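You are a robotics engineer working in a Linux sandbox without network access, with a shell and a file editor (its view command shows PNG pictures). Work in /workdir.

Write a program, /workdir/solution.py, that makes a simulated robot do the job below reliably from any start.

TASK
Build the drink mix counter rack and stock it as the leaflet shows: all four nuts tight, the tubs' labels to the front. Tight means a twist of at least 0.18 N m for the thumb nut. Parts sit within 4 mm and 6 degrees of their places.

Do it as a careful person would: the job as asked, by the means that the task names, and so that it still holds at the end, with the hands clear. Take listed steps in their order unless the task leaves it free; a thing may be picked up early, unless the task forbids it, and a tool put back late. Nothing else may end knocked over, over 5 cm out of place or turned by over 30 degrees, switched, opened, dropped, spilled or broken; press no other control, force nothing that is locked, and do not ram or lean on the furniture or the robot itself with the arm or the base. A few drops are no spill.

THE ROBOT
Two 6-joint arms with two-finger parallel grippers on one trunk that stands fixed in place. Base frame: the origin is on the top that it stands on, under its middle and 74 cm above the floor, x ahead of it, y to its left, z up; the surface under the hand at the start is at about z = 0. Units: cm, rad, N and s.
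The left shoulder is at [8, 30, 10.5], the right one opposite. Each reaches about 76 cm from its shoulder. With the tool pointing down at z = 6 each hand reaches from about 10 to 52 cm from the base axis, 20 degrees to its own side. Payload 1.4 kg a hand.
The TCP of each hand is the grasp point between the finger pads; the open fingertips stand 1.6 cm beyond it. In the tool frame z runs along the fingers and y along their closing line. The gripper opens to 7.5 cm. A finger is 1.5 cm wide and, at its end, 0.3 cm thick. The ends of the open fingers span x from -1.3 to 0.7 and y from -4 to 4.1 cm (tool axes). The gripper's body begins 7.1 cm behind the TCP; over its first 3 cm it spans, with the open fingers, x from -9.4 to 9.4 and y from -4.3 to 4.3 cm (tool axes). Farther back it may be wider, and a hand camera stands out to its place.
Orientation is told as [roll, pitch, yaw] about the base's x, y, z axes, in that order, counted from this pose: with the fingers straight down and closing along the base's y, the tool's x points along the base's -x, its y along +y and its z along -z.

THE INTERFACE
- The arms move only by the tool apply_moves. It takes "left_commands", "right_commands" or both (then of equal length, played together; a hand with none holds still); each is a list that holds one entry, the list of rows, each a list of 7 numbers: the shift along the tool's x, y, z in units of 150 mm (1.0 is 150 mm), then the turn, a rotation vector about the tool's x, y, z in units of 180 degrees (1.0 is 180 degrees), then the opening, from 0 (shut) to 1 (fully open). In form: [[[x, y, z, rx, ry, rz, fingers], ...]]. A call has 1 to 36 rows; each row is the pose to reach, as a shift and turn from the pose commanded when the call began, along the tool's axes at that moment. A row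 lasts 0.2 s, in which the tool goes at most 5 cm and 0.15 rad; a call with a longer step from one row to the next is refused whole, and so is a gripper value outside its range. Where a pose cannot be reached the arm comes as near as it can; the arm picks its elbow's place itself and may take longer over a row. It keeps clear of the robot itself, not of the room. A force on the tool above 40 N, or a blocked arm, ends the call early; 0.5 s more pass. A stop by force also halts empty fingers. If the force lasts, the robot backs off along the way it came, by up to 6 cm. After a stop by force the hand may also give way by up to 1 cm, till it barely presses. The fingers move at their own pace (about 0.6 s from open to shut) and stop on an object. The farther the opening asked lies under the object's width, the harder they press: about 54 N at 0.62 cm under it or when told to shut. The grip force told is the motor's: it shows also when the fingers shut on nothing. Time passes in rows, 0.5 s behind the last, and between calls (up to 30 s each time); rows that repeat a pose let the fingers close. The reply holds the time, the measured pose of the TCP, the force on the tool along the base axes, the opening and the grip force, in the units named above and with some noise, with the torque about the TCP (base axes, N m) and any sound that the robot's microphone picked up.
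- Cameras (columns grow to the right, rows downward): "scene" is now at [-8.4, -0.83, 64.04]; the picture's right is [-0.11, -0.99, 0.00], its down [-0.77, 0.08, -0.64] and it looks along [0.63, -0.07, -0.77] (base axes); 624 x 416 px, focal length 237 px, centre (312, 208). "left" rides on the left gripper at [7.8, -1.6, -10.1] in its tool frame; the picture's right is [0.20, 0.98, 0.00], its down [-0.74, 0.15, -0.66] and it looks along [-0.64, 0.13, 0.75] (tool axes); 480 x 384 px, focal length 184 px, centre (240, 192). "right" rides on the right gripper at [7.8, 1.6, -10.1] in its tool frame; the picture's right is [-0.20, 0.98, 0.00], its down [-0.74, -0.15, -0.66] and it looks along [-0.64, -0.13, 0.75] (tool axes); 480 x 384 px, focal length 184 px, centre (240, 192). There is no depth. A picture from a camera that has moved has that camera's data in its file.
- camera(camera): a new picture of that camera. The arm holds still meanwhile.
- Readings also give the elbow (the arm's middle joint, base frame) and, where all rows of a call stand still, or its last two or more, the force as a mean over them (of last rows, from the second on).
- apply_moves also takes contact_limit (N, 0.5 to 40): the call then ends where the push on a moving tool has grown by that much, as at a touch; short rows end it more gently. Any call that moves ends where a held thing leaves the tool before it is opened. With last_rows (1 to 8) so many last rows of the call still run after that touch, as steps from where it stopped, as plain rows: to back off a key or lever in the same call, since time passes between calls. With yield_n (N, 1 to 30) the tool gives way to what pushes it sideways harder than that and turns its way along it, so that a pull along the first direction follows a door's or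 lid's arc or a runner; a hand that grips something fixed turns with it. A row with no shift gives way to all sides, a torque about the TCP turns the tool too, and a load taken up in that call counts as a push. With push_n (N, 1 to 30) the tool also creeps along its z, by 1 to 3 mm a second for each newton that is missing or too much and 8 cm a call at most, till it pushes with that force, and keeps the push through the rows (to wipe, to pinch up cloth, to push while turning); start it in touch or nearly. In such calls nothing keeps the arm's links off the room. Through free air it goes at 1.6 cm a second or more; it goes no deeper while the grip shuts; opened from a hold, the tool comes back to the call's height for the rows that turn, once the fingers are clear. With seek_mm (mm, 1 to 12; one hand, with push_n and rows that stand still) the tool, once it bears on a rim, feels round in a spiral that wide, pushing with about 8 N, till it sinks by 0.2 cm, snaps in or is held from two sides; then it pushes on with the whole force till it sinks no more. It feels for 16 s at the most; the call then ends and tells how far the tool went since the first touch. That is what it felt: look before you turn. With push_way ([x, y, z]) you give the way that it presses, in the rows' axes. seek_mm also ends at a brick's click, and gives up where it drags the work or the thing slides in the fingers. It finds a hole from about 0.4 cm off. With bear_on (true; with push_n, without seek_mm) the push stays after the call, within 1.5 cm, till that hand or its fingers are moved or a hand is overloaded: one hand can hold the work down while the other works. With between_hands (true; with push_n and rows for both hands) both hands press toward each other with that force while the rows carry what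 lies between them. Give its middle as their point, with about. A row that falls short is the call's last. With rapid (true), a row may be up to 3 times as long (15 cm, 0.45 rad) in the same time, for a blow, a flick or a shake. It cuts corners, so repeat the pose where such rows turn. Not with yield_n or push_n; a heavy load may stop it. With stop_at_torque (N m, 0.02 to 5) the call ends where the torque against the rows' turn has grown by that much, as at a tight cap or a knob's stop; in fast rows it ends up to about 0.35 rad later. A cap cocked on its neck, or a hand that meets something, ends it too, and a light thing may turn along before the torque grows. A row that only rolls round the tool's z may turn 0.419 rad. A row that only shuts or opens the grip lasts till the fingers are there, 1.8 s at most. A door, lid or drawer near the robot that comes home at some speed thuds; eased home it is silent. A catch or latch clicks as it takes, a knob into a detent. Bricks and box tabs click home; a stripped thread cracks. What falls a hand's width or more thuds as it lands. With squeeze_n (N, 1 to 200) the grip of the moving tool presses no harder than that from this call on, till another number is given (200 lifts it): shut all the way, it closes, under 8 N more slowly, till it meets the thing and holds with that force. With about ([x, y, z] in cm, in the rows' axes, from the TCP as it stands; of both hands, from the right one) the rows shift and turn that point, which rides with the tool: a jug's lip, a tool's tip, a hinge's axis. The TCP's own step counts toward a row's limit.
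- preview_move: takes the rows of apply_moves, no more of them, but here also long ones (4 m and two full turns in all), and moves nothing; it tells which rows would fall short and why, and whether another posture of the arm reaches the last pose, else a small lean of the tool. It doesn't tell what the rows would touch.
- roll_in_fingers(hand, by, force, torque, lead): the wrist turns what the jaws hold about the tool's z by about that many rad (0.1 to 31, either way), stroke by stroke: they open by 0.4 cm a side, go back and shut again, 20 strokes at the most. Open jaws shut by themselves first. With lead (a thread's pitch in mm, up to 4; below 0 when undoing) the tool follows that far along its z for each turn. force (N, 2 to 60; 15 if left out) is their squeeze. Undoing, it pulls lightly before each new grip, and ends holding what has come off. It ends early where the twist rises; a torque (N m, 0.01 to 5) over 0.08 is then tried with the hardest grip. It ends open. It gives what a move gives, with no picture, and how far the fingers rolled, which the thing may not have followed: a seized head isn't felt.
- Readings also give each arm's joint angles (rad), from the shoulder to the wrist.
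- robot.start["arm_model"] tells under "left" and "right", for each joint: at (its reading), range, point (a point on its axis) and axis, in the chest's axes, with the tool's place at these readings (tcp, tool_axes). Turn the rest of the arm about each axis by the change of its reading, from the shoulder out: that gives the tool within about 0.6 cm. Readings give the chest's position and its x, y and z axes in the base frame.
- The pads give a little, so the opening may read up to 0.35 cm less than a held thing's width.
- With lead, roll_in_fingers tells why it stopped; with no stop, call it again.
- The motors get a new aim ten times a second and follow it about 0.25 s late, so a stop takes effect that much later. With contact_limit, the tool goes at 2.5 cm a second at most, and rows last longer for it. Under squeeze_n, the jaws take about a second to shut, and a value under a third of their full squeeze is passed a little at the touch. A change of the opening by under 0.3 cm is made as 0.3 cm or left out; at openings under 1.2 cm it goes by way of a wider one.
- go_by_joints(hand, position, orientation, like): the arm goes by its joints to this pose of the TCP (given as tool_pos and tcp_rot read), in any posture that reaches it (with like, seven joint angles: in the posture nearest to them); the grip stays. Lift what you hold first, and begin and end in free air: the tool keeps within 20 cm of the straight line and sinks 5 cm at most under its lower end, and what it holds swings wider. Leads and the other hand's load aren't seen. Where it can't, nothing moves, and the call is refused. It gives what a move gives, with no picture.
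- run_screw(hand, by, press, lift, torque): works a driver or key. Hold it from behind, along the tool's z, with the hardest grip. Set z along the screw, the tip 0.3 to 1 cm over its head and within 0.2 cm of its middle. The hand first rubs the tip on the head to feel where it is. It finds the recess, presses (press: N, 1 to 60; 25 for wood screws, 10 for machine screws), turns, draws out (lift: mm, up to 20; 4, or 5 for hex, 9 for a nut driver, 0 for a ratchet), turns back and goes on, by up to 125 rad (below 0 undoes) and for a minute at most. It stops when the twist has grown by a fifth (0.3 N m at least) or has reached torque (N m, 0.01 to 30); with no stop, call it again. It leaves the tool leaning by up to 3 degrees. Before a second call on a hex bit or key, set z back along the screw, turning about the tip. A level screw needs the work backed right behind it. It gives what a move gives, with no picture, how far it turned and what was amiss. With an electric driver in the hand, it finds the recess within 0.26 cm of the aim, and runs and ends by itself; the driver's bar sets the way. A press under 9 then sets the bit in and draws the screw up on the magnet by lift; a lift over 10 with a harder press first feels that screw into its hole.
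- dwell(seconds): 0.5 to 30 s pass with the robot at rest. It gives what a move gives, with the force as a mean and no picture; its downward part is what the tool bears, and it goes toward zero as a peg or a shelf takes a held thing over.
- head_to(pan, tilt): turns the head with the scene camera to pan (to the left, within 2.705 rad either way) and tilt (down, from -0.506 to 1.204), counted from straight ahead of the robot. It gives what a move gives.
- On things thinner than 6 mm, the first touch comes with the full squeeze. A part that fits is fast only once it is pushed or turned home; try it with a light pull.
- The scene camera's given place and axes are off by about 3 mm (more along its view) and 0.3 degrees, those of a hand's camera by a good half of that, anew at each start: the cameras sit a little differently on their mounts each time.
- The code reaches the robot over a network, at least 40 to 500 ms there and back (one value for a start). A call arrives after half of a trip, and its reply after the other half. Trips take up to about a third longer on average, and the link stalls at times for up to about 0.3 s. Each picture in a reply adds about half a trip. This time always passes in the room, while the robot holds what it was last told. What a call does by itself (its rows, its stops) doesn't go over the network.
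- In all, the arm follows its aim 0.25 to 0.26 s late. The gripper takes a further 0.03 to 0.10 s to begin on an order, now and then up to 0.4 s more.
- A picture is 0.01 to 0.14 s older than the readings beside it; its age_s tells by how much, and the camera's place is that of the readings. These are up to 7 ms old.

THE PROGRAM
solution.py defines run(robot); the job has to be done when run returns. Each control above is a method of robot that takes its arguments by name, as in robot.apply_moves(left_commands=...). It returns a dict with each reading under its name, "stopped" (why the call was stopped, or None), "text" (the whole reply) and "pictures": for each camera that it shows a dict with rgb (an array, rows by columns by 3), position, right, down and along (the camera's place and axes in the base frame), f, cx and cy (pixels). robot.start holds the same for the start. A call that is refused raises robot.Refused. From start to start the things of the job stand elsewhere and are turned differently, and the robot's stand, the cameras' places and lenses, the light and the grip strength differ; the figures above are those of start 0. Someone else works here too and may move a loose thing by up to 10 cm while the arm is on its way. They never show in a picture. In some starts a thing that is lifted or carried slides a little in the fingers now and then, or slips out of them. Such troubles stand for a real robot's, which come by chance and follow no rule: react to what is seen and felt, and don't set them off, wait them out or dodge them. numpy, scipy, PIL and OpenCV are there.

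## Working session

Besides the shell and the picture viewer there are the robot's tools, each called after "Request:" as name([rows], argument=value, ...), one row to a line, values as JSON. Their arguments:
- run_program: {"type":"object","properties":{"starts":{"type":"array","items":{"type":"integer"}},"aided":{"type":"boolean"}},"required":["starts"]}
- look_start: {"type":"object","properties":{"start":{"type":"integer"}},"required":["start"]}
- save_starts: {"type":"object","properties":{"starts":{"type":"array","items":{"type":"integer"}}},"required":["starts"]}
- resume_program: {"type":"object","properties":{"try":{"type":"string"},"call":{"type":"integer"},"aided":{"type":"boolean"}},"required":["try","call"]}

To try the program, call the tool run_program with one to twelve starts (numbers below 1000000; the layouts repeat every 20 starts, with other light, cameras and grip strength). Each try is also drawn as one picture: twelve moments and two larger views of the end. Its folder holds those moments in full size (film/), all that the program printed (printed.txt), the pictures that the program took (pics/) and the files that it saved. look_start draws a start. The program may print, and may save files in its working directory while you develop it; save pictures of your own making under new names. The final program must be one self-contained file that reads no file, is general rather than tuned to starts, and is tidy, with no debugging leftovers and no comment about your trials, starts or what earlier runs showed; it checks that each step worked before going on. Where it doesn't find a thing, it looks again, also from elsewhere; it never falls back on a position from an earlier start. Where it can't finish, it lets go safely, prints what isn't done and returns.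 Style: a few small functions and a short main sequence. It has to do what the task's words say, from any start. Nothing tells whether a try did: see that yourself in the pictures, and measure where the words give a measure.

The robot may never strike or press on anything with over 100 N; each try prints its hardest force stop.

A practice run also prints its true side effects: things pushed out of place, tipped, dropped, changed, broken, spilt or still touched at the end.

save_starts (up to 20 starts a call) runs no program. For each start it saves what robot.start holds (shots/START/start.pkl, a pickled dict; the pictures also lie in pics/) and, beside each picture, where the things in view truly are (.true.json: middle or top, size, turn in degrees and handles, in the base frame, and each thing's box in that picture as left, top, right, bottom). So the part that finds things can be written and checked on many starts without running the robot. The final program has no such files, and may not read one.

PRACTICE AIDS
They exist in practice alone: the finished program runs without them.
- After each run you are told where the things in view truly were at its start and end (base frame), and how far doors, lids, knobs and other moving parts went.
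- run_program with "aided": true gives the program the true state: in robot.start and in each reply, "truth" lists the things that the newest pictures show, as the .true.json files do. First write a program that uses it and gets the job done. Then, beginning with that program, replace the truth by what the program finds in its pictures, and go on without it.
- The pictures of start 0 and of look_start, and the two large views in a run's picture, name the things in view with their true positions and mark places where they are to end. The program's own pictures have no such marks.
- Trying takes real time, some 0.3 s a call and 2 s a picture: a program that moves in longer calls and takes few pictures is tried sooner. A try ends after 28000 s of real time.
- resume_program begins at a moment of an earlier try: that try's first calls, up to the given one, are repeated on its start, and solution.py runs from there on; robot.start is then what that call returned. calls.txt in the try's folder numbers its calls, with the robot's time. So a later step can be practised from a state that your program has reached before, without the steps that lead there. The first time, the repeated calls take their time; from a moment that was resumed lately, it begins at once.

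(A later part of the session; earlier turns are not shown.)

```bash
cd /workdir && cat src/c_arm.py src/d_world.py
```

```text
# ---------------------------------------------------------------- the arms

JOINTS = [0, 1, 3, 4, 5, 6]
FRICTION = np.array([0.2, 0.45, 0.35, 0.25, 0.3, 0.25]) * DEG
FULL_GAP, TIP, LIMBS = 7.5, 1.6, 12
FINGER_HULL = np.array([(x, y, TIP + 0.05) for x in (-0.6, 0.6) for y in (0, 0.3)]
                       + [(x, y, z) for x, z in ((0.8, -6), (0.8, -7), (-8, -6), (-8, -7)) for y in (0, 2.2)])
BODY_HULL = np.array([(x, y, z) for x in (-10.3, 0.9) for y in (-5.8, 5.8) for z in (-6.3, -10)] + [(2, 0, -12.5)])
# A finger is a blade that widens toward the tool's -x. Rows of balls: z, their centres' ends in x, count, radius.
FINGER_BALLS = np.array([(x, 0.7 * r - 0.05, z, r) for z, ends, count, r in (
    (1.27, (-0.3, 0.3), 2, 0.33), (0.45, (-1, 0.3), 3, 0.42), (-0.6, (-1.8, 0.2), 3, 0.55), (-1.8, (-2.7, 0), 3, 0.7),
    (-3.3, (-4, -0.2), 3, 0.95), (-5.1, (-6.2, -0.5), 4, 1.2), (-6.6, (-9.2, -0.6), 5, 1.3))
    for x in np.linspace(*ends, count)])
BODY_BALLS = np.array([(x, y, -8.6, 1.7) for x in (-8.6, -6, -3.4, -0.8) for y in (-2.7, 0, 2.7)]
                      + [(-4.4, 0, z, 3.1) for z in (-11, -14, -17)] + [(-8.7, 0, -10.8, 1.8)]
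                      + [(x, 0, -11.7, 1.3) for x in (0, 2, 4, 6)])


class Arm:
    """An arm's kinematics, its calibration and its moves.

    The calibration is: the twists of its foot and of its camera's mount, and for each joint an offset, sag by
    gravity's torque, play taken up by gravity, play taken up by the last motion, and a passing remainder.
    """
    FOOT, MOUNT, TERMS, PASSING = slice(0, 6), slice(6, 12), slice(12, 42), slice(36, 42)
    REMAINDER = np.array([0.06, 0.04, 0.04, 0.08, 0.08, 0.1]) * DEG

    def __init__(self, robot, belief, side):
        self.robot, self.belief, self.side, self.sign = robot, belief, side, 1 if side == "left" else -1
        start = robot.start
        model, chest = start["arm_model"][side], pose(np.array(start["chest axes"]).T, start["chest position"])
        self.home, self.limits = np.array(model["at"])[JOINTS], np.array(model["range"])[JOINTS]
        self.pivots = carry(chest, model["point"])[JOINTS]
        self.axes = np.array(model["axis"])[JOINTS] @ chest[:3, :3].T
        self.axes /= norm(self.axes, axis=1)[:, None]
        self.screws = np.zeros((6, 4, 4))
        for screw, axis, pivot in zip(self.screws, self.axes, self.pivots):
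            screw[:3, :3], screw[:3, 3] = cross_matrix(axis), np.cross(pivot, axis)
        self.tool = chest @ pose(Rotation.from_matrix(np.array(model["tool_axes"]).T).as_matrix(), model["tcp"])
        self.lens = Lens(start["pictures"][side])
        self.mount = inv(self.read_pose(start)) @ given_pose(start["pictures"][side])
        self.mean = np.zeros(42)
        self.slots = belief.join(self, np.r_[
            spread((1.2, 0.8, 0.5), (0.6, 0.8, 0.3)), spread(0.18, 0.2), np.array([1, 1, 1.2, 2.5, 2, 4]) * DEG,
            np.array([0, 0.1, 0.15, 0.8, 1, 0]) * DEG, np.array([0, 0, 0, 0.15, 0.15, 0]) * DEG,
            np.array([0.1, 0.02, 0.02, 0.03, 0.04, 0.06]) * DEG, self.REMAINDER])
        self.q, self.lead, self.drift = self.home, np.zeros(6), np.zeros(6)
        self.opening, self.held = FULL_GAP, None
        self.read(start)

    # kinematics

    def links(self, Q):
        """For each row of joint angles, how each link has moved from home."""
        angle = (np.atleast_2d(Q) - self.home)[..., None, None]
        moves = np.eye(4) + np.sin(angle) * self.screws + (1 - np.cos(angle)) * (self.screws @ self.screws)
        for k in range(1, 6):
            moves[:, k] = moves[:, k - 1] @ moves[:, k]
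        return moves

    def nominal(self, Q):
        return self.links(Q)[:, 5] @ self.tool

    def joint_lines(self, moves):
        turned = moves[..., :3, :3]
        return ((turned @ self.pivots[..., None])[..., 0] + moves[..., :3, 3], (turned @ self.axes[..., None])[..., 0])

    def error_terms(self, Q, drift=0.0):
        """What the joints' five kinds of error are proportional to."""
        moves = self.links(Q)
        points, axes = self.joint_lines(moves)
        masses = np.stack([(points[:, 1] + points[:, 2]) / 2, (points[:, 2] + points[:, 3]) / 2, points[:, 3],
                           points[:, 4], (moves[:, 5] @ self.tool @ [0, 0, -10, 1])[:, :3]], 1)
        borne = np.triu(np.ones((6, 5)), -1) * [1.3, 1.0, 0.4, 0.4, 0.7]
        levers = borne @ masses - borne.sum(1)[:, None] * points
        torque = (np.cross(levers, [0, 0, -0.098]) * axes).sum(2)
        ones = np.ones_like(torque)
        return np.stack([ones, torque, np.tanh(torque / 0.1), ones * drift, ones], 1)

    def joint_errors(self, Q, drift=0.0):
        return (self.error_terms(Q, drift) * self.mean[self.TERMS].reshape(5, 6)).sum(1)

    def foot(self):
        at = shift(*self.pivots[0])
        return at @ from_twist(self.mean[self.FOOT]) @ inv(at)

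    def true_links(self, Q, drift=0.0):
        return self.foot() @ self.links(Q + self.joint_errors(Q, drift))

    def poses(self, Q, drift=0.0):
        return self.true_links(np.atleast_2d(Q), drift)[:, 5] @ self.tool

    def pose(self):
        return self.poses(self.q, self.drift)[0]

    def jacobian(self):
        J = np.zeros((6, 42))
        points, axes = self.joint_lines(self.true_links(self.q, self.drift))
        by_joint = np.r_[np.cross(points[0], axes[0]).T, axes[0].T]
        J[:, self.FOOT] = adjoint(self.foot() @ shift(*self.pivots[0]))
        J[:, self.TERMS] = np.tile(by_joint, 5) * self.error_terms(self.q, self.drift).ravel()
        whole = np.zeros((6, len(self.belief.cov)))
        whole[:, self.slots] = J
        return whole

    def true_mount(self):
        return self.mount @ from_twist(self.mean[self.MOUNT])

    def camera_pose(self):
        return self.pose() @ self.true_mount()

    def camera_jacobian(self):
        J = self.jacobian()
        J[:, self.slots[self.MOUNT]] = adjoint(self.camera_pose())
        return J

    def nudge(self, change):
        self.mean = self.mean + change

    def solve_nominal(self, targets, seed=None):
        """Joint angles for the nominal arm, and whether they reach the targets."""
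        if seed is None:
            wrist = targets[:, :2, 3] - 17 * targets[:, :2, 2] - self.pivots[0, :2]
            bearing = np.arctan2(wrist[:, 1], wrist[:, 0])
            Q = np.tile([0, 0.3, 1.5, 1.0, np.pi / 2, 0], (len(targets), 1))
            Q[:, 0] = bearing * self.axes[0, 2]
            Q[:, 5] = wrap(np.arctan2(-targets[:, 0, 1], targets[:, 1, 1]) - bearing) * self.sign
        else:
            Q = np.tile(seed, (len(targets), 1))
        for _ in range(18):
            moves = self.links(Q)
            T, (points, axes) = moves[:, 5] @ self.tool, self.joint_lines(moves)
            miss = np.c_[targets[:, :3, 3] - T[:, :3, 3],
                         15 * Rotation.from_matrix(targets[:, :3, :3] @ T[:, :3, :3].transpose(0, 2, 1)).as_rotvec()]
            if abs(miss).max() < 1e-4:
                break
            J = np.concatenate([np.cross(axes, T[:, None, :3, 3] - points), 15 * axes], 2)
            step = np.linalg.solve(J @ J.transpose(0, 2, 1) + 0.05 * np.eye(6), J @ miss[..., None])[..., 0]
            Q = Q + step / np.maximum(1, abs(step).max(1, keepdims=True) / 0.5)
        return wrap(Q), abs(miss).max(1) < 0.02

    def solve(self, targets, seed=None):
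        """Motor angles for true tool poses, and each one's room to the joints' ends (below 0: out of reach)."""
        Q, reached = self.solve_nominal(inv(self.foot()) @ np.reshape(targets, (-1, 4, 4)), seed)
        Q = Q - self.joint_errors(Q - self.joint_errors(Q))
        return Q, np.where(reached, self.room(Q), -1)

    def room(self, Q):
        low, high = self.limits.T + [[0, 0, 0.15, 0, 0.3, 0], [0, 0, 0, 0, -0.3, 0]]
        return np.minimum(Q - low, high - Q).min(-1)

    def bearing(self, place):
        return np.arctan2(place[1] - self.pivots[0, 1], place[0] - self.pivots[0, 0])

    def raised(self, q):
        """Some motor angles that lift the hand from these, tipping it forward as the wrist needs."""
        T = self.poses(q)[0]
        bearing = turn(z=self.bearing(T[:3, 3]))
        Q, room = self.solve([shift(*T[:3, 3]) @ shift(z=up) @ bearing @ turn(y=-tip * up) @ inv(bearing) @ pose(T[:3, :3])
                              for up in (3, 6, 10, 15) for tip in (0, 0.02, 0.045)], q)
        return Q[room > 0]

    def parked(self):
        return self.ahead(self.sign * 97 * DEG, 42, 29, 55 * DEG)

    def ahead(self, bearing, reach, height, pitch):
        """A pose in the arm's own plane."""
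        place = self.pivots[0, :2] + reach * np.array([np.cos(bearing), np.sin(bearing)])
        return pointing((*place, height), bearing, pitch)

    def balls(self, Q, gap):
        """Balls (x, y, z, radius) that stand for the arm, for each row of angles. The fingers' come last."""
        moves = self.true_links(np.atleast_2d(Q))
        points, _ = self.joint_lines(moves)
        shoulder, elbow, wrist = points[:, 1], points[:, 2], points[:, 3]
        forearm = elbow + moves[:, 2, :3, :3] @ self.forearm_offset()
        limbs = [(shoulder + t * (elbow - shoulder), 4.2) for t in (0, 0.25, 0.5, 0.75)] + [(elbow, 5.5)]
        limbs += [(forearm + t * (wrist - forearm), 4.0) for t in (0, 0.2, 0.4, 0.6, 0.8, 1)] + [(points[:, 4], 3.8)]
        fingers = FINGER_BALLS + [0, gap / 2, 0, 0]
        hand = np.r_[BODY_BALLS, [(*carry(self.mount, (0, 0, -1.2)), 1.9)], fingers, fingers * [1, -1, 1, 1]]
        T = moves[:, 5] @ self.tool
        centres = np.concatenate([np.stack([p for p, _ in limbs], 1),
                                  hand[:, :3] @ T[:, :3, :3].transpose(0, 2, 1) + T[:, None, :3, 3]], 1)
        radii = np.r_[[r for _, r in limbs], hand[:, 3]]
        return np.concatenate([centres, np.broadcast_to(radii[:, None], (len(T), len(radii), 1))], 2)

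    def forearm_offset(self):
        """The forearm begins 6 cm beside the elbow's axis."""
        along = self.pivots[3] - self.pivots[2]
        return carry(turn(*self.axes[2] * -76 * DEG), 6 * along / norm(along))

    def hulls(self, gap):
        """The gripper as its own camera sees it."""
        finger = FINGER_HULL + [0, gap / 2, 0]
        return [carry(inv(self.true_mount()), hull) for hull in (finger, finger * [1, -1, 1], BODY_HULL)]

    def view(self, picture):
        self.note_pose(given_pose(picture) @ inv(self.mount), self.q)
        return View(picture, self, self.hulls(self.gap))

    # readings

    def read_pose(self, reply):
        axes = Rotation.from_euler("xyz", reply[self.side + "_tcp_rot"]).as_matrix()
        return pose(axes, reply[self.side + "_tool_pos"]) @ DOWN

    def read(self, reply):
        self.reply, self.gap = reply, reply[self.side + "_finger_gap"]
        self.note_pose(self.read_pose(reply), np.array(reply[self.side + "_joint angles"])[JOINTS])

    def note_pose(self, T, seed):
        q = self.solve_nominal(T[None], seed)[0][0]
        went, self.q = q - self.q, q
        self.lead = self.lead - went
        self.drift = np.clip(self.drift + went / (0.1 * DEG), -1, 1)
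        keep = np.exp(-0.02 - abs(went).max() / 0.1)
        self.mean = np.r_[self.mean[:36], self.mean[self.PASSING] * keep]
        self.belief.loosen(self.slots[self.PASSING], self.REMAINDER * np.sqrt(1 - keep ** 2), keep)

    def force(self):
        return np.array(self.reply.get(self.side + "_mean force", self.reply[self.side + "_ft_force"]))

    # moves

    def rows(self, aims):
        origin = inv(self.nominal(self.q + self.lead)[0])
        return [[*map(float, to_twist(origin @ T) / ([15] * 3 + [np.pi] * 3)), self.opening / FULL_GAP]
                for T in self.nominal(aims)]

    def send(self, aims, **options):
        return move({self: aims}, **options)

    def follow(self, path, free=True, **options):
        """Goes through the motor angles of the path, a row each, leading each joint by its friction."""
        aims, last, lead = [], self.q, self.lead
        for q in path:
            going = abs(q - last) > 0.025 * DEG
            lead = np.where(going, np.sign(q - last) * FRICTION, lead)
            last = np.where(going, q, last)
            aims.append(last + lead)
        for rows in np.array_split(np.array(aims), (len(aims) + 29) // 30):
            stopped = self.send(rows, **options)
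            if stopped:
                return stopped
        if free:
            self.lead = lead
        return None

    def travel(self, corners, speed):
        """Goes along straight lines in joint space, gently starting and stopping, at `speed` cm a row."""
        corners = np.array([self.q, *corners])
        fine = np.concatenate([np.linspace(a, b, 30) for a, b in zip(corners, corners[1:])])
        T = self.nominal(fine)
        turns = (Rotation.from_matrix(T[:-1, :3, :3]).inv() * Rotation.from_matrix(T[1:, :3, :3])).magnitude()
        effort = np.r_[0, np.cumsum(np.maximum(norm(np.diff(T[:, :3, 3], axis=0), axis=1) / speed, turns / 0.115))]
        count = int(effort[-1]) + 3
        pace = np.minimum(1, np.minimum(np.arange(1, count + 1), np.arange(count, 0, -1)) / 2.5)
        marks = np.cumsum(pace) / pace.sum() * effort[-1]
        return self.follow(np.array([np.interp(marks, effort, column) for column in fine.T]).T)

    def along(self, poses):
        """Motor angles for a chain of true poses that begins near the present one."""
        Q, room = self.solve(np.r_[[self.pose()], poses], None if len(poses) > 12 else self.q)
        if room[-1] < -0.03:
            raise Trouble(f"the {self.side} hand cannot reach that far")
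        return Q[1:] + (self.q - Q[0])

    def line(self, target, step=1.0, turn_step=0.1):
        """Motor angles along the straight way to a true pose."""
        here = self.pose()
        way = to_twist(inv(here) @ target)
        count = int(max(norm(way[:3]) / step, norm(way[3:]) / turn_step)) + 1
        return self.along([between(here, target, k / count) for k in range(1, count + 1)])

    def slide(self, target, step=1.0, **options):
        return self.follow(self.line(target, step), **options)

    def advance(self, target):
        """Goes slowly toward a pose that may be blocked. The soft joints keep the push gentle."""
        return self.slide(target, 0.35, free=False)

    def relax(self):
        self.send([self.q + np.clip(self.lead, -FRICTION, FRICTION)])

    def miss(self, target, lever=8.0):
        way = to_twist(inv(self.pose()) @ target)
        return np.hypot(norm(way[:3]), lever * norm(way[3:]))

    def settle(self, target, within=0.06, lever=8.0):
        """Corrects the pose till it is that near to the target, or four times."""
        for _ in range(4):
            if self.miss(target, lever) > within:
                self.slide(target)

    def grip(self, gap, force=200):
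        self.opening = min(gap, FULL_GAP)
        self.send([self.q + self.lead], squeeze_n=force)

    def rest(self, seconds=0.5):
        self.read(self.robot.dwell(seconds=seconds))


def move(aims, **options):
    """One call in which each arm gets a row for each of its sets of angles. Returns why it was stopped, or None."""
    jump = max(abs(rows[0] - arm.q - arm.lead).max() for arm, rows in aims.items())
    aims = {arm: np.r_[np.linspace(arm.q + arm.lead, rows[0], int(jump / 0.03) + 2)[1:-1][:36 - len(rows)], rows]
            if jump > 0.05 else np.array(rows) for arm, rows in aims.items()}
    robot, short = next(iter(aims)).robot, False
    reply = robot.apply_moves(**{arm.side + "_commands": [arm.rows(rows)] for arm, rows in aims.items()}, **options)
    for arm, rows in aims.items():
        arm.lead = rows[-1] - arm.q
        arm.read(reply)
        if reply["stopped"] or "push_n" in options or "out of reach" in reply["text"]:
            short |= abs(arm.lead).max() > 3 * DEG
            arm.lead = np.zeros(6)
    return reply["stopped"] or ("out of reach" if short and "out of reach" in reply["text"] else None)


# ---------------------------------------------------------------- the scene

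ON_TABLE = spread((0.5, 0.5, 0.03), (0.1, 0.1, 2))
JOINT_LEVERS = np.array([35, 35, 25, 18, 18, 8])
TRUNK = 4.2
POLE = Shape(rounds=[(0.5, 0, 4.8, 0, 2.5), (0, 0, 3.5, 0, 65)])
ARM_PLATE = Shape([[(-3.7, 3.7), (-10.2, 10.2), (0, 0.6)]], rounds=[(0, 0, 5, 0, 8)])


class World:
    """The robot, the parts that have been found, and what else stands in the way."""

    def __init__(self, robot):
        self.robot, self.belief = robot, Belief()
        self.head = Head(self.belief)
        self.arms = self.left, self.right = [Arm(robot, self.belief, side) for side in ("left", "right")]
        self.things, self.right_end, self.left_end = [], -60, 58
        self.fixtures = [(POLE, np.eye(4))] + [(ARM_PLATE, shift(*arm.pivots[0, :2])) for arm in self.arms]

    def add(self, kind, local, sigma=ON_TABLE, parent=None, flavour=None):
        self.things.append(Thing(self.belief, kind, local, sigma, parent, flavour))
        return self.things[-1]

    def all(self, kind, flavour=None):
        return [t for t in self.things if t.kind == kind and flavour in (None, t.flavour)]

    def other(self, arm):
        return self.left if arm is self.right else self.right

    def solids(self, without=()):
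        return [(t.shape, t.pose()) for t in self.things if t not in without and not t.lost]

    def view(self, owner):
        return owner.view(self.robot.camera(camera=owner.side)["pictures"][owner.side])

    def balls_in(self, view):
        return np.concatenate([arm.balls(arm.q, arm.gap)[0, :LIMBS - 2 if arm is view.owner else None]
                               for arm in self.arms])

    def sight(self, view):
        """A function that makes a thing's Sighting in this view."""
        balls = self.balls_in(view)
        return lambda thing: Sighting(view, thing, self.solids(), balls)

    def study(self, view, wanted=()):
        """Fits first the things that are well known, then each of the others, and those that have shifted."""
        sight, things = self.sight(view), [t for t in self.things if not t.lost]
        sure = [t for t in things if t not in wanted and t.doubt() < 0.45] or things
        seen = fit(self.belief, sight, sure)
        for thing in [*wanted, *[t for t in things if t not in wanted]]:
            if thing not in sure:
                seen |= fit(self.belief, sight, [thing])
            if thing in seen and not seen[thing].fits and (thing in wanted or seen[thing].plain()):
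                cov = self.belief.cov.copy()
                thing.loosen(thing.play)
                again = fit(self.belief, sight, [thing], max(0.65, seen[thing].quality + 0.2))
                if again and again[thing].fits:
                    seen |= again
                else:
                    self.belief.cov = cov
        return seen

    def look(self, owner, *wanted):
        return self.study(self.view(owner), wanted)

    def load(self, arm):
        return [t for t in self.things if t.rides_on(arm) and not t.lost]

    def gaps(self, balls, without=()):
        """For each row of balls, its least distance from the parts and fixtures."""
        flat = balls.reshape(-1, 4)
        least = np.full(len(flat), 8.0)
        for shape, T in self.solids(without) + self.fixtures:
            near = norm(flat[:, :3] - carry(T, shape.centre), axis=1) - flat[:, 3] - shape.radius < least
            if near.any():
                least[near] = np.minimum(least[near], shape.distance(carry(inv(T), flat[near, :3])) - flat[near, 3])
        return least.reshape(balls.shape[:2]).min(1)

    def clearance(self, arm, Q, gap=None, without=(), bare=False):
        """For each row of angles, how near the arm comes to anything; if bare, without its load and the other arm."""
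        load = self.load(arm)
        whole = arm.balls(Q, arm.gap if gap is None else gap)
        balls, T = whole[:, 3:], arm.poses(Q)
        as_read = balls[..., :2] + (arm.nominal(Q) - T)[:, None, :2, 3]
        least = (norm(as_read, axis=2) - balls[..., 3]).min(1) - TRUNK
        if load and not bare:
            points = np.concatenate([carry(inv(arm.pose()) @ t.pose(), t.shape.points) for t in load])
            points = np.pad(points @ T[:, :3, :3].transpose(0, 2, 1) + T[:, None, :3, 3], ((0, 0), (0, 0), (0, 1)))
            balls, least = np.concatenate([balls, points], 1), np.minimum(least, ball_gaps(points, whole[:, :7]))
        if not bare:
            other = self.other(arm)
            apart = ball_gaps(balls[:, ::1 + balls.shape[1] // 100], other.balls(other.q, other.gap))
            least = np.minimum(least, apart - 1.5)
        least = np.minimum(least, (balls[..., 2] - balls[..., 3]).min(1) + 0.1)
        return np.minimum(least, self.gaps(balls, [*without, *load]))

    def go(self, arm, goal, margin=1.8):
        """Moves the arm to these motor angles, round everything that is in the way."""
        for margin in np.array([1, 0.8, 0.6, 0.4]) * margin:
            scatter = RANDOM.normal((0, -0.1, 0, -0.05, 0, 0), (0.3, 0.3, 0.3, 0.3, 0.12, 0.25), (400, 6))
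            nodes = np.linspace(arm.q, goal, 400) + scatter * RANDOM.uniform(0.3, 1.4, (400, 1))
            nodes = np.concatenate([nodes, *[arm.raised(q) for q in (arm.q, goal)]])
            corners = find_way(arm.q, goal, nodes[arm.room(nodes) > 0.02], JOINT_LEVERS,
                               lambda Q: self.clearance(arm, Q), margin)
            if corners is not None:
                break
        else:
            raise Trouble(f"the {arm.side} arm finds no free way")
        stopped = arm.travel(corners[1:], 2.6 if self.load(arm) else 3.8)
        if stopped:
            raise Trouble(f"the {arm.side} arm was stopped on its way: {stopped}")

    def park(self, arm):
        if arm.miss(arm.parked()) > 8:
            self.go(arm, arm.solve(arm.parked())[0][0], 3)

    def work_with(self, arm):
        self.park(self.other(arm))
        return arm

    def fence(self):
        """Marks the leaflet behind the tubs, and the neighbours' things on either side, as being in the way."""
        places = np.array([t.place() for t in self.things if not t.lost])
        row = sorted((t.place() for t in self.all("tub") if not t.lost), key=lambda place: -place[1])[:5]
        self.right_end, self.left_end = places[:, 1].min() - 7, max(41, places[:, 1].max() + 7)
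        back = max([48, *[place[0] + 3.5 for place in row]])
        middle = self.all("base")[0].place()[1] + 3
        for box in ([(back, 80), (middle - 18, middle + 24), (0, 32)],
                    [(12, 70), (-90, self.right_end), (0, 7)], [(52, 70), (-90, self.right_end), (0, 32)],
                    [(-5, 60), (self.left_end + 3, 90), (0, 13)], [(30, 60), (self.left_end + 5, 90), (0, 32)]):
            self.fixtures.append((Shape([box], spacing=20), np.eye(4)))


def ball_gaps(some, others):
    """For each row, the least distance between two sets of balls."""
    apart = norm(some[:, :, None, :3] - others[:, None, :, :3], axis=3)
    return (apart - some[:, :, None, 3] - others[:, None, :, 3]).min((1, 2))


def find_way(start, goal, nodes, weights, clearance, margin):
    """The corners of a short way over the nodes that keeps the margin, save where its ends force it nearer."""
    ends = np.array([start, goal])
    at_ends = np.minimum(clearance(ends), margin) - 0.1

    def free(points):
        from_ends = norm((points[:, None] - ends) * weights, axis=2)
        return clearance(points) >= np.minimum(margin, (at_ends + 0.12 * from_ends).min(1))

    def passable(a, b):
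        points = np.linspace(a, b, int(norm((b - a) * weights)) + 3)
        return free(points[::5]).all() and free(points).all()

    if passable(start, goal):
        return ends
    nodes = np.r_[ends, nodes[free(nodes)]]
    lengths, passed = norm((nodes[:, None] - nodes) * weights, axis=2), set()
    tolls = 2 + np.maximum(0, 3 * margin - clearance(nodes))
    for _ in range(500):
        totals, previous = dijkstra(lengths + tolls, indices=1, return_predecessors=True)
        if np.isinf(totals[0]):
            break
        way = [0]
        while way[-1] != 1:
            way.append(previous[way[-1]])
        for a, b in zip(way, way[1:]):
            if (a, b) not in passed and not passable(nodes[a], nodes[b]):
                lengths[a, b] = lengths[b, a] = np.inf
                tolls[[a, b]] += 2
                break
            passed.add((a, b))
        else:
            return nodes[way]
    return None
```

```bash
cd /workdir && cat src/e_find.py src/f_handle.py
```

```text
# ---------------------------------------------------------------- finding the parts

def grid(*axes):
    return np.array(list(itertools.product(*axes)), float)


def ring(radius, z, count=8):
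    return np.array([(radius * np.cos(a), radius * np.sin(a), z) for a in np.arange(count) * 2 * np.pi / count])


# Ranges of log(red / green), log(blue / green) and log(green), each counted from the table's.
TINTS = {"grey": ((-0.2, -0.03), (0.07, 0.4), (-0.15, 0.9)), "dark": ((-0.3, 0), (0.05, 0.45), (-3, -0.1)),
         "white": ((-0.12, 0.03), (0.04, 0.3), (0.2, 1.2)), "teal": ((-2, -0.2), (-0.1, 0.4), (-1.5, 0.3)),
         "brass": ((0.02, 0.4), (-3, -0.35), (-1.3, 0.8)), "fruit": ((-0.12, 0.7), (-3, -0.22), (-0.6, 1))}
IN_HOLDER = [("frame", shift(5.2, 0, PLATE)), ("frame", shift(0, 0, PLATE)), ("sign", planar(-5.2, 0, np.pi / 2, PLATE))]
PLAY_IN_SLOT = {"frame": spread((0.1, 0.15, 0.03), (0.2, 1.2, 0.5)), "sign": spread((0.4, 0.1, 0.03), (2, 0.2, 0.4))}
# For each kind: a tint, points that show it, and their weight. Points of negative weight must not show it.
PATCHES = {
    "base": [("grey", grid((-8, -4, 0, 4, 8), (-8, -4, 0, 4, 8.5), [PLATE]), 0.6),
             ("dark", grid((-SPAN, SPAN), range(-7, 9, 3), [1.8]), 0.4),
             ("grey", grid((-8, -4, 0, 4, 8), (-11.5, 12), [PLATE]), -0.3)],
    "holder": [("teal", grid([-5.2], range(-11, 12, 2), (3.5, 7.5)), 0.5),
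               ("dark", np.r_[grid((0, 5.2), [7.6], range(4, 20, 3)), grid((0, 5.2), range(-7, 8, 3), [3])], 0.5)],
    "shelf": [("white", grid(np.linspace(-11.7, 11.7, 9), (-1.7, 0, 1.7), [0.6]), 1),
              ("white", np.r_[grid((-10.5, 0, 10.5), (-4, 4), [0.4]), grid((-14, 14), (-2, 0, 2), [0.4])], -0.7)],
    "tub": [("fruit", np.r_[ring(1.3, TUB_HEIGHT), ring(1.5, 4.8), ring(1.5, 1)], 1), ("fruit", ring(3.9, 5), -0.4)],
    "nut": [("brass", ring(0.8, 1.3), 1), ("brass", ring(2.4, 1), -0.8)],
}
NEEDED = {"base": 1, "holder": 1, "shelf": 2, "tub": 6, "nut": 4}
TABLE = grid(np.arange(3, 66, 0.6), np.arange(-60, 58, 0.6), [0])


class Colours:
    """A view's colours, counted from those of the table, and where the arms hide it."""

    def __init__(self, world, view):
        self.view, self.to_camera = view, inv(view.owner.camera_pose())
        arms = np.uint8(~view.free)
        for ball in world.balls_in(view):
            centre = carry(self.to_camera, ball[:3])
            if centre[2] > ball[3]:
                cv2.circle(arms, np.int32(view.project(centre)), int(view.focal * ball[3] / centre[2]), 1, -1)
        self.free = arms == 0
        red, green, blue = np.log(view.smooth + 6).transpose(2, 0, 1)
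        self.logs = np.dstack([red - green, blue - green, green])
        values, shown = self.at(self.logs, grid(range(0, 52), range(-40, 40), [0]))
        if shown.any():
            self.logs -= np.median(values[shown], axis=0)

    def at(self, image, points):
        """The image's values at these points of the room, and which of them show."""
        points = carry(self.to_camera, points)
        index = self.view.index(self.view.project(points))
        return image[index], self.free[index] & (points[..., 2] > 3)

    def tint(self, name):
        low, high = np.array(TINTS[name]).T
        return cv2.GaussianBlur(np.float32(((self.logs > low) & (self.logs < high)).all(2)), (0, 0), 0.7)

    def likely_poses(self, kind, places):
        """The best of these places for that kind of part by colour, each with its best turn and its score."""
        shape, tints = SHAPES[kind], {name: self.tint(name) for name, _, _ in PATCHES[kind]}
        yaws = [0] if shape.round else np.arange(0, 360 if kind == "holder" else 180, 7.5) * DEG
        places = places if shape.round else places[np.unique(np.round(places / 1.3), axis=0, return_index=True)[1]]
        scores = np.zeros((len(places), len(yaws)))
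        for (k, yaw), (name, points, weight) in itertools.product(enumerate(yaws), PATCHES[kind]):
            values, shown = self.at(tints[name], places[:, None] + carry(turn(z=yaw), points))
            scores[:, k] += weight * np.where(shown, values, 0.3).mean(1)
        for _ in range(16):
            best, k = np.unravel_index(scores.argmax(), scores.shape)
            if scores[best, k] < 0.3:
                return
            yield shift(*places[best]) @ turn(z=yaws[k]), scores[best, k]
            scores[norm(places - places[best], axis=1) < 2.5] = 0

    def flavour(self, tub):
        values, shown = self.at(self.logs, carry(tub.pose(), tub.shape.points * [0.7, 0.7, 1]))
        strongest = values[np.argsort(np.where(shown, values[:, 1], 9))[:len(values) // 3]]
        return "orange" if np.median(strongest[:, 0]) > 0.11 else "lemon"

    def front_shows(self, base):
        """Above zero if the orange edge lies where the base's front is taken to be."""
        redness = []
        for side in (-1, 1):
            points = grid(range(-11, 12), side * np.arange(9.1, 10, 0.2), [0.7]).reshape(23, -1, 3)
            values, shown = self.at(self.logs[..., 0] - 0.3 * self.logs[..., 1], carry(base.pose(), points))
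            redness.append(np.median(np.where(shown, values, 0.1).max(1)))
        return redness[0] - redness[1]


def search(world, view, thing, within=np.inf):
    """Looks for a part that lies on the table, at most that far from its last place. Tells if it was found."""
    places = TABLE[norm(TABLE[:, :2] - thing.place()[:2], axis=1) < within]
    places = places[(world.right_end - 6 < places[:, 1]) & (places[:, 1] < world.left_end + 6)]
    for other in world.things:
        if not other.lost and not other.rides_on(thing):
            places = places[other.shape.distance(carry(inv(other.pose()), places + [0, 0, 0.3])) > 0.9]
    colours, sight, belief = Colours(world, view), world.sight(view), world.belief
    group, yaw = [t for t in world.things if t.rides_on(thing)], yaw_of(thing.pose())
    before, results = (belief.means(), belief.cov.copy(), thing.parent, thing.missing), []
    for guess, score in colours.likely_poses(thing.kind, places) if len(places) else ():
        if results and score < max(results)[0] - 1.1:
            break
        if thing.kind == "base" and np.cos(yaw_of(guess) - yaw) < 0:
            guess = guess @ turn(z=np.pi)
        thing.put(None, guess, ON_TABLE * [2, 2, 1, 1, 1, 2.5])
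        thing.missing = False
        seen = fit(belief, sight, group).get(thing)
        flavour = colours.flavour(thing) if thing.kind == "tub" else None
        sure = seen and seen.fits and seen.count > 25 and score + seen.quality > (1.66 if thing.kind == "nut" else 1.1)
        if sure and thing.flavour in (None, flavour):
            results.append((score + seen.quality, len(results), belief.means(), belief.cov, flavour))
        belief.set_means(before[0])
        belief.cov, thing.parent, thing.missing = before[1].copy(), *before[2:]
    if results:
        *_, means, belief.cov, thing.flavour = max(results)
        belief.set_means(means)
        thing.parent, thing.missing, thing.label_seen = None, False, False
    return bool(results)


def survey(world, things, within=np.inf):
    """Searches for these parts with the scene camera, also turning the head. Returns those not found."""
    pan, tilt = world.robot.start["head pan, tilt"]
    for more_pan, more_tilt in ((0, 0), (-0.4, -0.1), (0.4, 0)):
        world.robot.head_to(pan=pan + more_pan, tilt=min(tilt + more_tilt, 1.2))
        view = world.view(world.head)
        world.study(view)
        things = [thing for thing in things if not search(world, view, thing, within)]
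        if not things:
            break
    return things


def expect_parts(world):
    """Enters the parts of the job, all still missing. Returns those that lie on the table."""
    parts = [world.add(kind, np.eye(4)) for kind, count in NEEDED.items() for _ in range(count)]
    for kind, local in IN_HOLDER:
        world.add(kind, local, PLAY_IN_SLOT[kind], world.all("holder")[0]).missing = False
    return parts


# ---------------------------------------------------------------- looking

def viewpoints(world, arm, point, distance, margin, count=500):
    """Free motor angles from which the hand's camera has that point in the open half of its picture, and its places."""
    T = np.array([pointing((0, 0, 0), arm.bearing(point) + yaw, pitch, roll) for yaw, pitch, roll
                  in RANDOM.uniform((-80, -5, -20), (80, 85, 20), (count, 3)) * DEG])
    rays = arm.lens.rays(RANDOM.uniform((170, 70), (310, 140), (count, 2)))
    rays *= distance * RANDOM.uniform(0.85, 1.2, (count, 1)) / norm(rays, axis=1, keepdims=True)
    T[:, :3, 3] = point - (T[:, :3, :3] @ carry(arm.true_mount(), rays)[..., None])[..., 0]
    Q, room = arm.solve(T)
    good = room > 0.08
    if good.any():
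        good[good] = world.clearance(arm, Q[good]) > margin
    return Q[good], (T[good] @ arm.true_mount())[:, :3, 3]


def go_and_see(world, arm, points, distance=20, margin=2.5, facing=None):
    """Takes the hand's camera to where these points show, if possible from the side that `facing` points to."""
    middle, other = points.mean(0), world.other(arm)
    for farther in (1, 1.4, 1.9):
        Q, eyes = viewpoints(world, arm, middle, distance * farther, margin)
        if len(Q):
            break
    else:
        raise Trouble(f"the {arm.side} hand finds no place to look from")
    Q, eyes, balls = Q[:60], eyes[:60], other.balls(other.q, other.gap)[0]
    merit = np.array([1 - hidden(eye, points, world.solids(), balls).mean() for eye in eyes])
    if facing is None:
        merit -= 0.05 * norm(Q - arm.q, axis=1)
    else:
        merit += 0.5 * (eyes - middle) @ facing / norm(eyes - middle, axis=1)
    world.go(arm, Q[merit.argmax()], min(margin, 4))


def top_of(thing):
    return carry(thing.pose(), thing.shape.points[:: 1 + len(thing.shape.points) // 40] + [0, 0, 0.1])


def shows(world, arm, thing):
    """Takes a picture; true if the part is in it, at its place or, if it lies loose, near that."""
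    view = world.view(arm)
    seen = world.study(view, [thing]).get(thing)
    return bool(seen and seen.fits) or thing.parent is None and search(world, view, thing, 13)


def nearer_arm(world, place):
    return min(world.arms, key=lambda arm: norm(arm.pivots[0, :2] - place[:2]))


def sweep(world, things):
    """Searches the table for these parts with the hands' cameras. Returns those not found."""
    for x, y in itertools.product((16, 42), (20, 38, 0, -20, -40)):
        if things and world.right_end < y < world.left_end:
            arm = world.work_with(nearer_arm(world, np.array([x, y])))
            go_and_see(world, arm, grid((x - 5, x + 5), (y - 5, y + 5), [1]), 30)
            view = world.view(arm)
            world.study(view)
            things = [thing for thing in things if not search(world, view, thing)]
    return things


def find_again(world, thing):
    """Looks for a part that is not where it was: near by, then from the head, then everywhere."""
    thing.attach(None)
    thing.missing, last = True, thing.place() * [1, 1, 0]
    arm = world.work_with(nearer_arm(world, last))
    go_and_see(world, arm, last + ring(6, 1.5), 30)
    view = world.view(arm)
    world.study(view)
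    if not search(world, view, thing, 16):
        world.park(arm)
        if survey(world, [thing]) and sweep(world, [thing]):
            raise Trouble(f"a {thing} is not to be found")


def calibrate(world, arm):
    """Looks at the parts from several sides, till the arm's model agrees with the pictures."""
    world.work_with(arm)
    targets = sorted((t for t in world.things if not t.parent and not t.lost),
                     key=lambda t: norm(t.place()[:2] - arm.pivots[0, :2]))
    base, good = world.all("base")[0], 0
    for k, target in enumerate([base, base, *targets[:8:2], base, *targets[1:8:2], base]):
        distance, margin = (36, 7) if good < 1 else (27, 5) if good < 3 else (20, 3)
        go_and_see(world, arm, top_of(target), distance, margin, np.array([0, arm.sign * (-1) ** k * 0.6, 0]))
        view = world.view(arm)
        seen = world.study(view)
        good += sum(s.count for s in seen.values() if s.fits) > 150
        if base in seen and seen[base].fits and Colours(world, view).front_shows(base) < -0.15:
            base.put(None, base.pose() @ turn(z=np.pi), ON_TABLE)
            world.study(view)
        if good >= 7:
            return
    if good < 4:
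        raise Trouble(f"the {arm.side} hand's camera does not make out the parts")


# ---------------------------------------------------------------- taking and setting down

# For each kind: its width between the fingers, how much wider they open, and the squeeze.
GRIPS = {"base": (2.14, 1.8, 200), "frame": (1.2, 1.6, 200), "shelf": (5.6, 1.5, 200), "sign": (0.4, 2.0, 200),
         "nut": (2.54, 1.2, 200), "tub": (4.26, 1.2, 25)}
BACK, ABOVE = 6.0, 2.5
IN_HAND = spread(0.15, 1.5)


def touching(point, depth, yaw, pitch):
    """A tool pose whose fingertips reach that far past the point."""
    return pointing(point, yaw * DEG, pitch * DEG) @ shift(z=depth - TIP)


def grasps(kind):
    """Tool poses in the part's frame, each with a cost."""
    around, pairs = range(0, 360, 15), itertools.product
    if kind == "base":
        return [(touching((x, y, 2.05), 0.7, yaw, pitch), pitch / 60)
                for x, y, yaw, pitch in pairs((-SPAN, SPAN), (-6.5, 0, 7), (-90, 90), (0, 15, 30))]
    if kind == "frame":
        return [(touching((0, 0.2, 9.4), 1.4, 90, pitch), abs(pitch - 30) / 60) for pitch in range(10, 55, 5)]
    if kind == "shelf":
        return [(touching((side * 3, 0, 1.1), 0.8, 90 + side * 90, pitch), pitch / 60)
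                for side, pitch in pairs((-1, 1), range(0, 40, 5))]
    if kind == "sign":
        return [(touching((side * x, 0, 6.2), 1.2, 90 + side * 90, pitch), x / 20 + pitch / 100)
                for side, x, pitch in pairs((-1, 1), (2, 4, 6), range(20, 55, 5))]
    if kind == "nut":
        return [(touching((0, 0, 1.1), 0.75, yaw, pitch), pitch / 40) for yaw, pitch in pairs(around, (0, 15, 30, 40))]
    return [(touching((0, 0, 5.4), 1.2, yaw, pitch), pitch / 100) for yaw, pitch in pairs(around, range(0, 55, 10))]


def ease(world, arm, thing, tools, spare=None):
    """How well the arm gets to each of these tool poses to take or leave the part: 0 to 2, or -inf."""
    width, wider, _ = GRIPS[thing.kind]
    tools = np.reshape(tools, (-1, 4, 4))
    Q, room = arm.solve(np.stack([tools, shift(z=ABOVE) @ tools, tools @ shift(z=-ABOVE)], 1))
    Q, room, clear = Q.reshape(-1, 3, 6), room.reshape(-1, 3).min(1), np.full(len(tools), -1.0)
    if (room > 0.01).any():
        clear[room > 0.01] = world.clearance(arm, Q[room > 0.01].reshape(-1, 6), width + (spare or wider), [thing],
                                             bare=True).reshape(-1, 3).min(1)
    return np.where(clear > 0, np.minimum(room / 0.25, 1) + np.minimum(clear, 1), -np.inf)


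def best_plan(world, thing, goals, arms=None, options=None):
    """The best (merit, arm, grasp, goal) for moving the part to one of the goals, which are (pose, cost)."""
    holds, costs = map(np.array, zip(*(options or grasps(thing.kind))))
    poses, goal_costs = map(np.array, zip(*goals))
    plans = [(-np.inf, None, None, None)]
    for arm in arms or world.arms:
        taking = ease(world, arm, thing, thing.pose() @ holds) - costs
        chosen = [k for k in np.argsort(-taking)[:max(8, 1500 // len(poses))] if taking[k] > -np.inf]
        if chosen:
            leaving = ease(world, arm, thing, poses @ holds[chosen, None], RELEASE).reshape(len(chosen), -1)
            merits = taking[chosen, None] + leaving - goal_costs
            k, goal = np.unravel_index(merits.argmax(), merits.shape)
            plans.append((merits[k, goal], arm, holds[chosen[k]], poses[goal]))
    return max(plans, key=lambda plan: plan[0])


RELEASE = 0.7


def reach(world, arm, *tools):
    """Goes to the first of these tool poses that is free and within reach."""
    Q, room = arm.solve(np.array(tools))
    if room.max() < 0:
        raise Trouble(f"the {arm.side} hand cannot reach there")
    world.go(arm, Q[np.argmax(np.minimum(room, 0.02) * 200 + np.minimum(world.clearance(arm, Q), 0.5))])


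def holds_it(arm, thing):
    return -0.45 < arm.gap - GRIPS[thing.kind][0] < 0.3


def close_in(world, arm, thing, grasp):
    """Grips the part, after looking whether it is still there."""
    width, wider, squeeze = GRIPS[thing.kind]
    arm.grip(width + wider)
    planned = thing.pose() @ grasp
    reach(world, arm, *[planned @ shift(z=-back) for back in (BACK, 4, ABOVE)])
    if not shows(world, arm, thing):
        find_again(world, thing)
        raise Trouble(f"a {thing} was not at its place")
    if norm((thing.pose() @ grasp - planned)[:3] * [10, 10, 10, 1]) > 2.5:
        raise Trouble(f"a {thing} has been moved")
    arm.slide(thing.pose() @ grasp @ shift(z=-ABOVE))
    if not shows(world, arm, thing) or arm.miss(thing.pose() @ grasp @ shift(z=-ABOVE)) > 1.2:
        raise Trouble(f"a {thing} has been moved")
    arm.settle(thing.pose() @ grasp @ shift(z=-ABOVE + 0.3), 0.15)
    arm.advance(thing.pose() @ grasp)
    if arm.miss(thing.pose() @ grasp) > 0.6:
        raise Trouble(f"the fingers do not get round a {thing}")
    arm.settle(thing.pose() @ grasp, 0.12)
    arm.grip(0, squeeze)
    if not holds_it(arm, thing):
        raise Trouble(f"the fingers missed a {thing}")


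def take(world, arm, thing, grasp):
    close_in(world, world.work_with(arm), thing, grasp)
    thing.clasp(arm, grasp, IN_HAND)


def let_go(world, arm, thing, parent, play):
    """Leaves the part with its new parent, and draws the hand back."""
    arm.grip(GRIPS[thing.kind][0] + RELEASE)
    thing.attach(parent)
    thing.play = play
    back_off(world, arm)


def back_off(world, arm):
    """Draws the empty hand back by the freest of a few straight ways."""
    here = arm.pose()
    ends = [end for way in (4.5, 3) for end in (here @ shift(z=-way), shift(z=way) @ here,
                                                shift(z=way / 2) @ here @ shift(z=-way / 2) @ turn(y=-0.12))]
    Q, room = arm.solve([between(here, end, part) for end in ends for part in (0.3, 0.6, 1)], arm.q)
    merits = np.minimum(world.clearance(arm, Q), [0.2, 0.5, 1] * len(ends)) + 10 * np.minimum(room, 0)
    arm.slide(ends[np.argmax(merits.reshape(-1, 3).sum(1) - 0.01 * np.arange(len(ends)))], 0.8)


def check_load(world, arm, thing):
    """Looks how the part lies in the fingers, in which it may have slid."""
    if not holds_it(arm, thing):
        raise Trouble(f"a {thing} slipped out of the fingers")
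    thing.loosen(thing.play * 0.3)
    seen = world.look(arm, thing).get(thing)
    return bool(seen and seen.fits)


def carry_over(world, arm, thing, goal, height):
    """Lifts the held part and carries it to that height above the goal, which is a function giving its pose."""
    arm.slide(shift(z=ABOVE) @ arm.pose(), 0.6)
    check_load(world, arm, thing)
    reach(world, arm, *[shift(z=height + more) @ goal() @ inv(thing.mean) for more in (2.5, 1.2, 0.3)])
    check_load(world, arm, thing)


def lay(thing):
    """Tells the filter that the part lies flat on the table."""
    thing.loosen(spread(0.1, 1))
    thing.pin(planar(*thing.place()[:2], yaw_of(thing.pose())), spread((99, 99, 0.03), (0.1, 0.1, 999)))


def move_on_table(world, thing, plan):
    merit, arm, grasp, goal = plan
    if merit == -np.inf:
        raise Trouble(f"neither hand can move a {thing}")
    take(world, arm, thing, grasp)
    carry_over(world, arm, thing, lambda: goal, 0.5)
    arm.slide(shift(z=0.8) @ goal @ inv(thing.mean))
    arm.advance(shift(z=-0.1) @ goal @ inv(thing.mean))
    let_go(world, arm, thing, None, ON_TABLE)
    lay(thing)
    if not shows(world, arm, thing):
        find_again(world, thing)


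def free_spots(world, thing, user, avoid=np.empty((0, 3)), count=25):
    """Poses on the table, with costs, from which that arm can take the part with its fingers straight down."""
    places = grid(np.arange(8, 44, 2.0), np.arange(world.right_end + 4, world.left_end - 4, 2.0), [0])
    distance = norm(places[:, :2] - user.pivots[0, :2], axis=1)
    places = places[(distance > 16) & (distance < 39)]
    yaws = [yaw_of(thing.pose())] if thing.shape.round else yaw_of(thing.pose()) + np.arange(-90, 91, 30) * DEG
    poses = np.array([planar(x, y, yaw) for x, y, _ in places for yaw in yaws])
    points = thing.shape.points[::3] @ poses[:, :3, :3].transpose(0, 2, 1) + poses[:, None, :3, 3]
    room = world.gaps(np.pad(points, ((0, 0), (0, 0), (0, 1))), [thing])
    if len(avoid):
        room = np.minimum(room, KDTree(avoid[:, :2]).query(points[..., :2])[0].min(1) - 1)
    costs = (5 - room) * 0.5 + norm(poses[:, :3, 3] - thing.place(), axis=1) / 40
    return [(poses[k], costs[k]) for k in np.argsort(costs)[:count * 3:3] if room[k] > 1.5]
```

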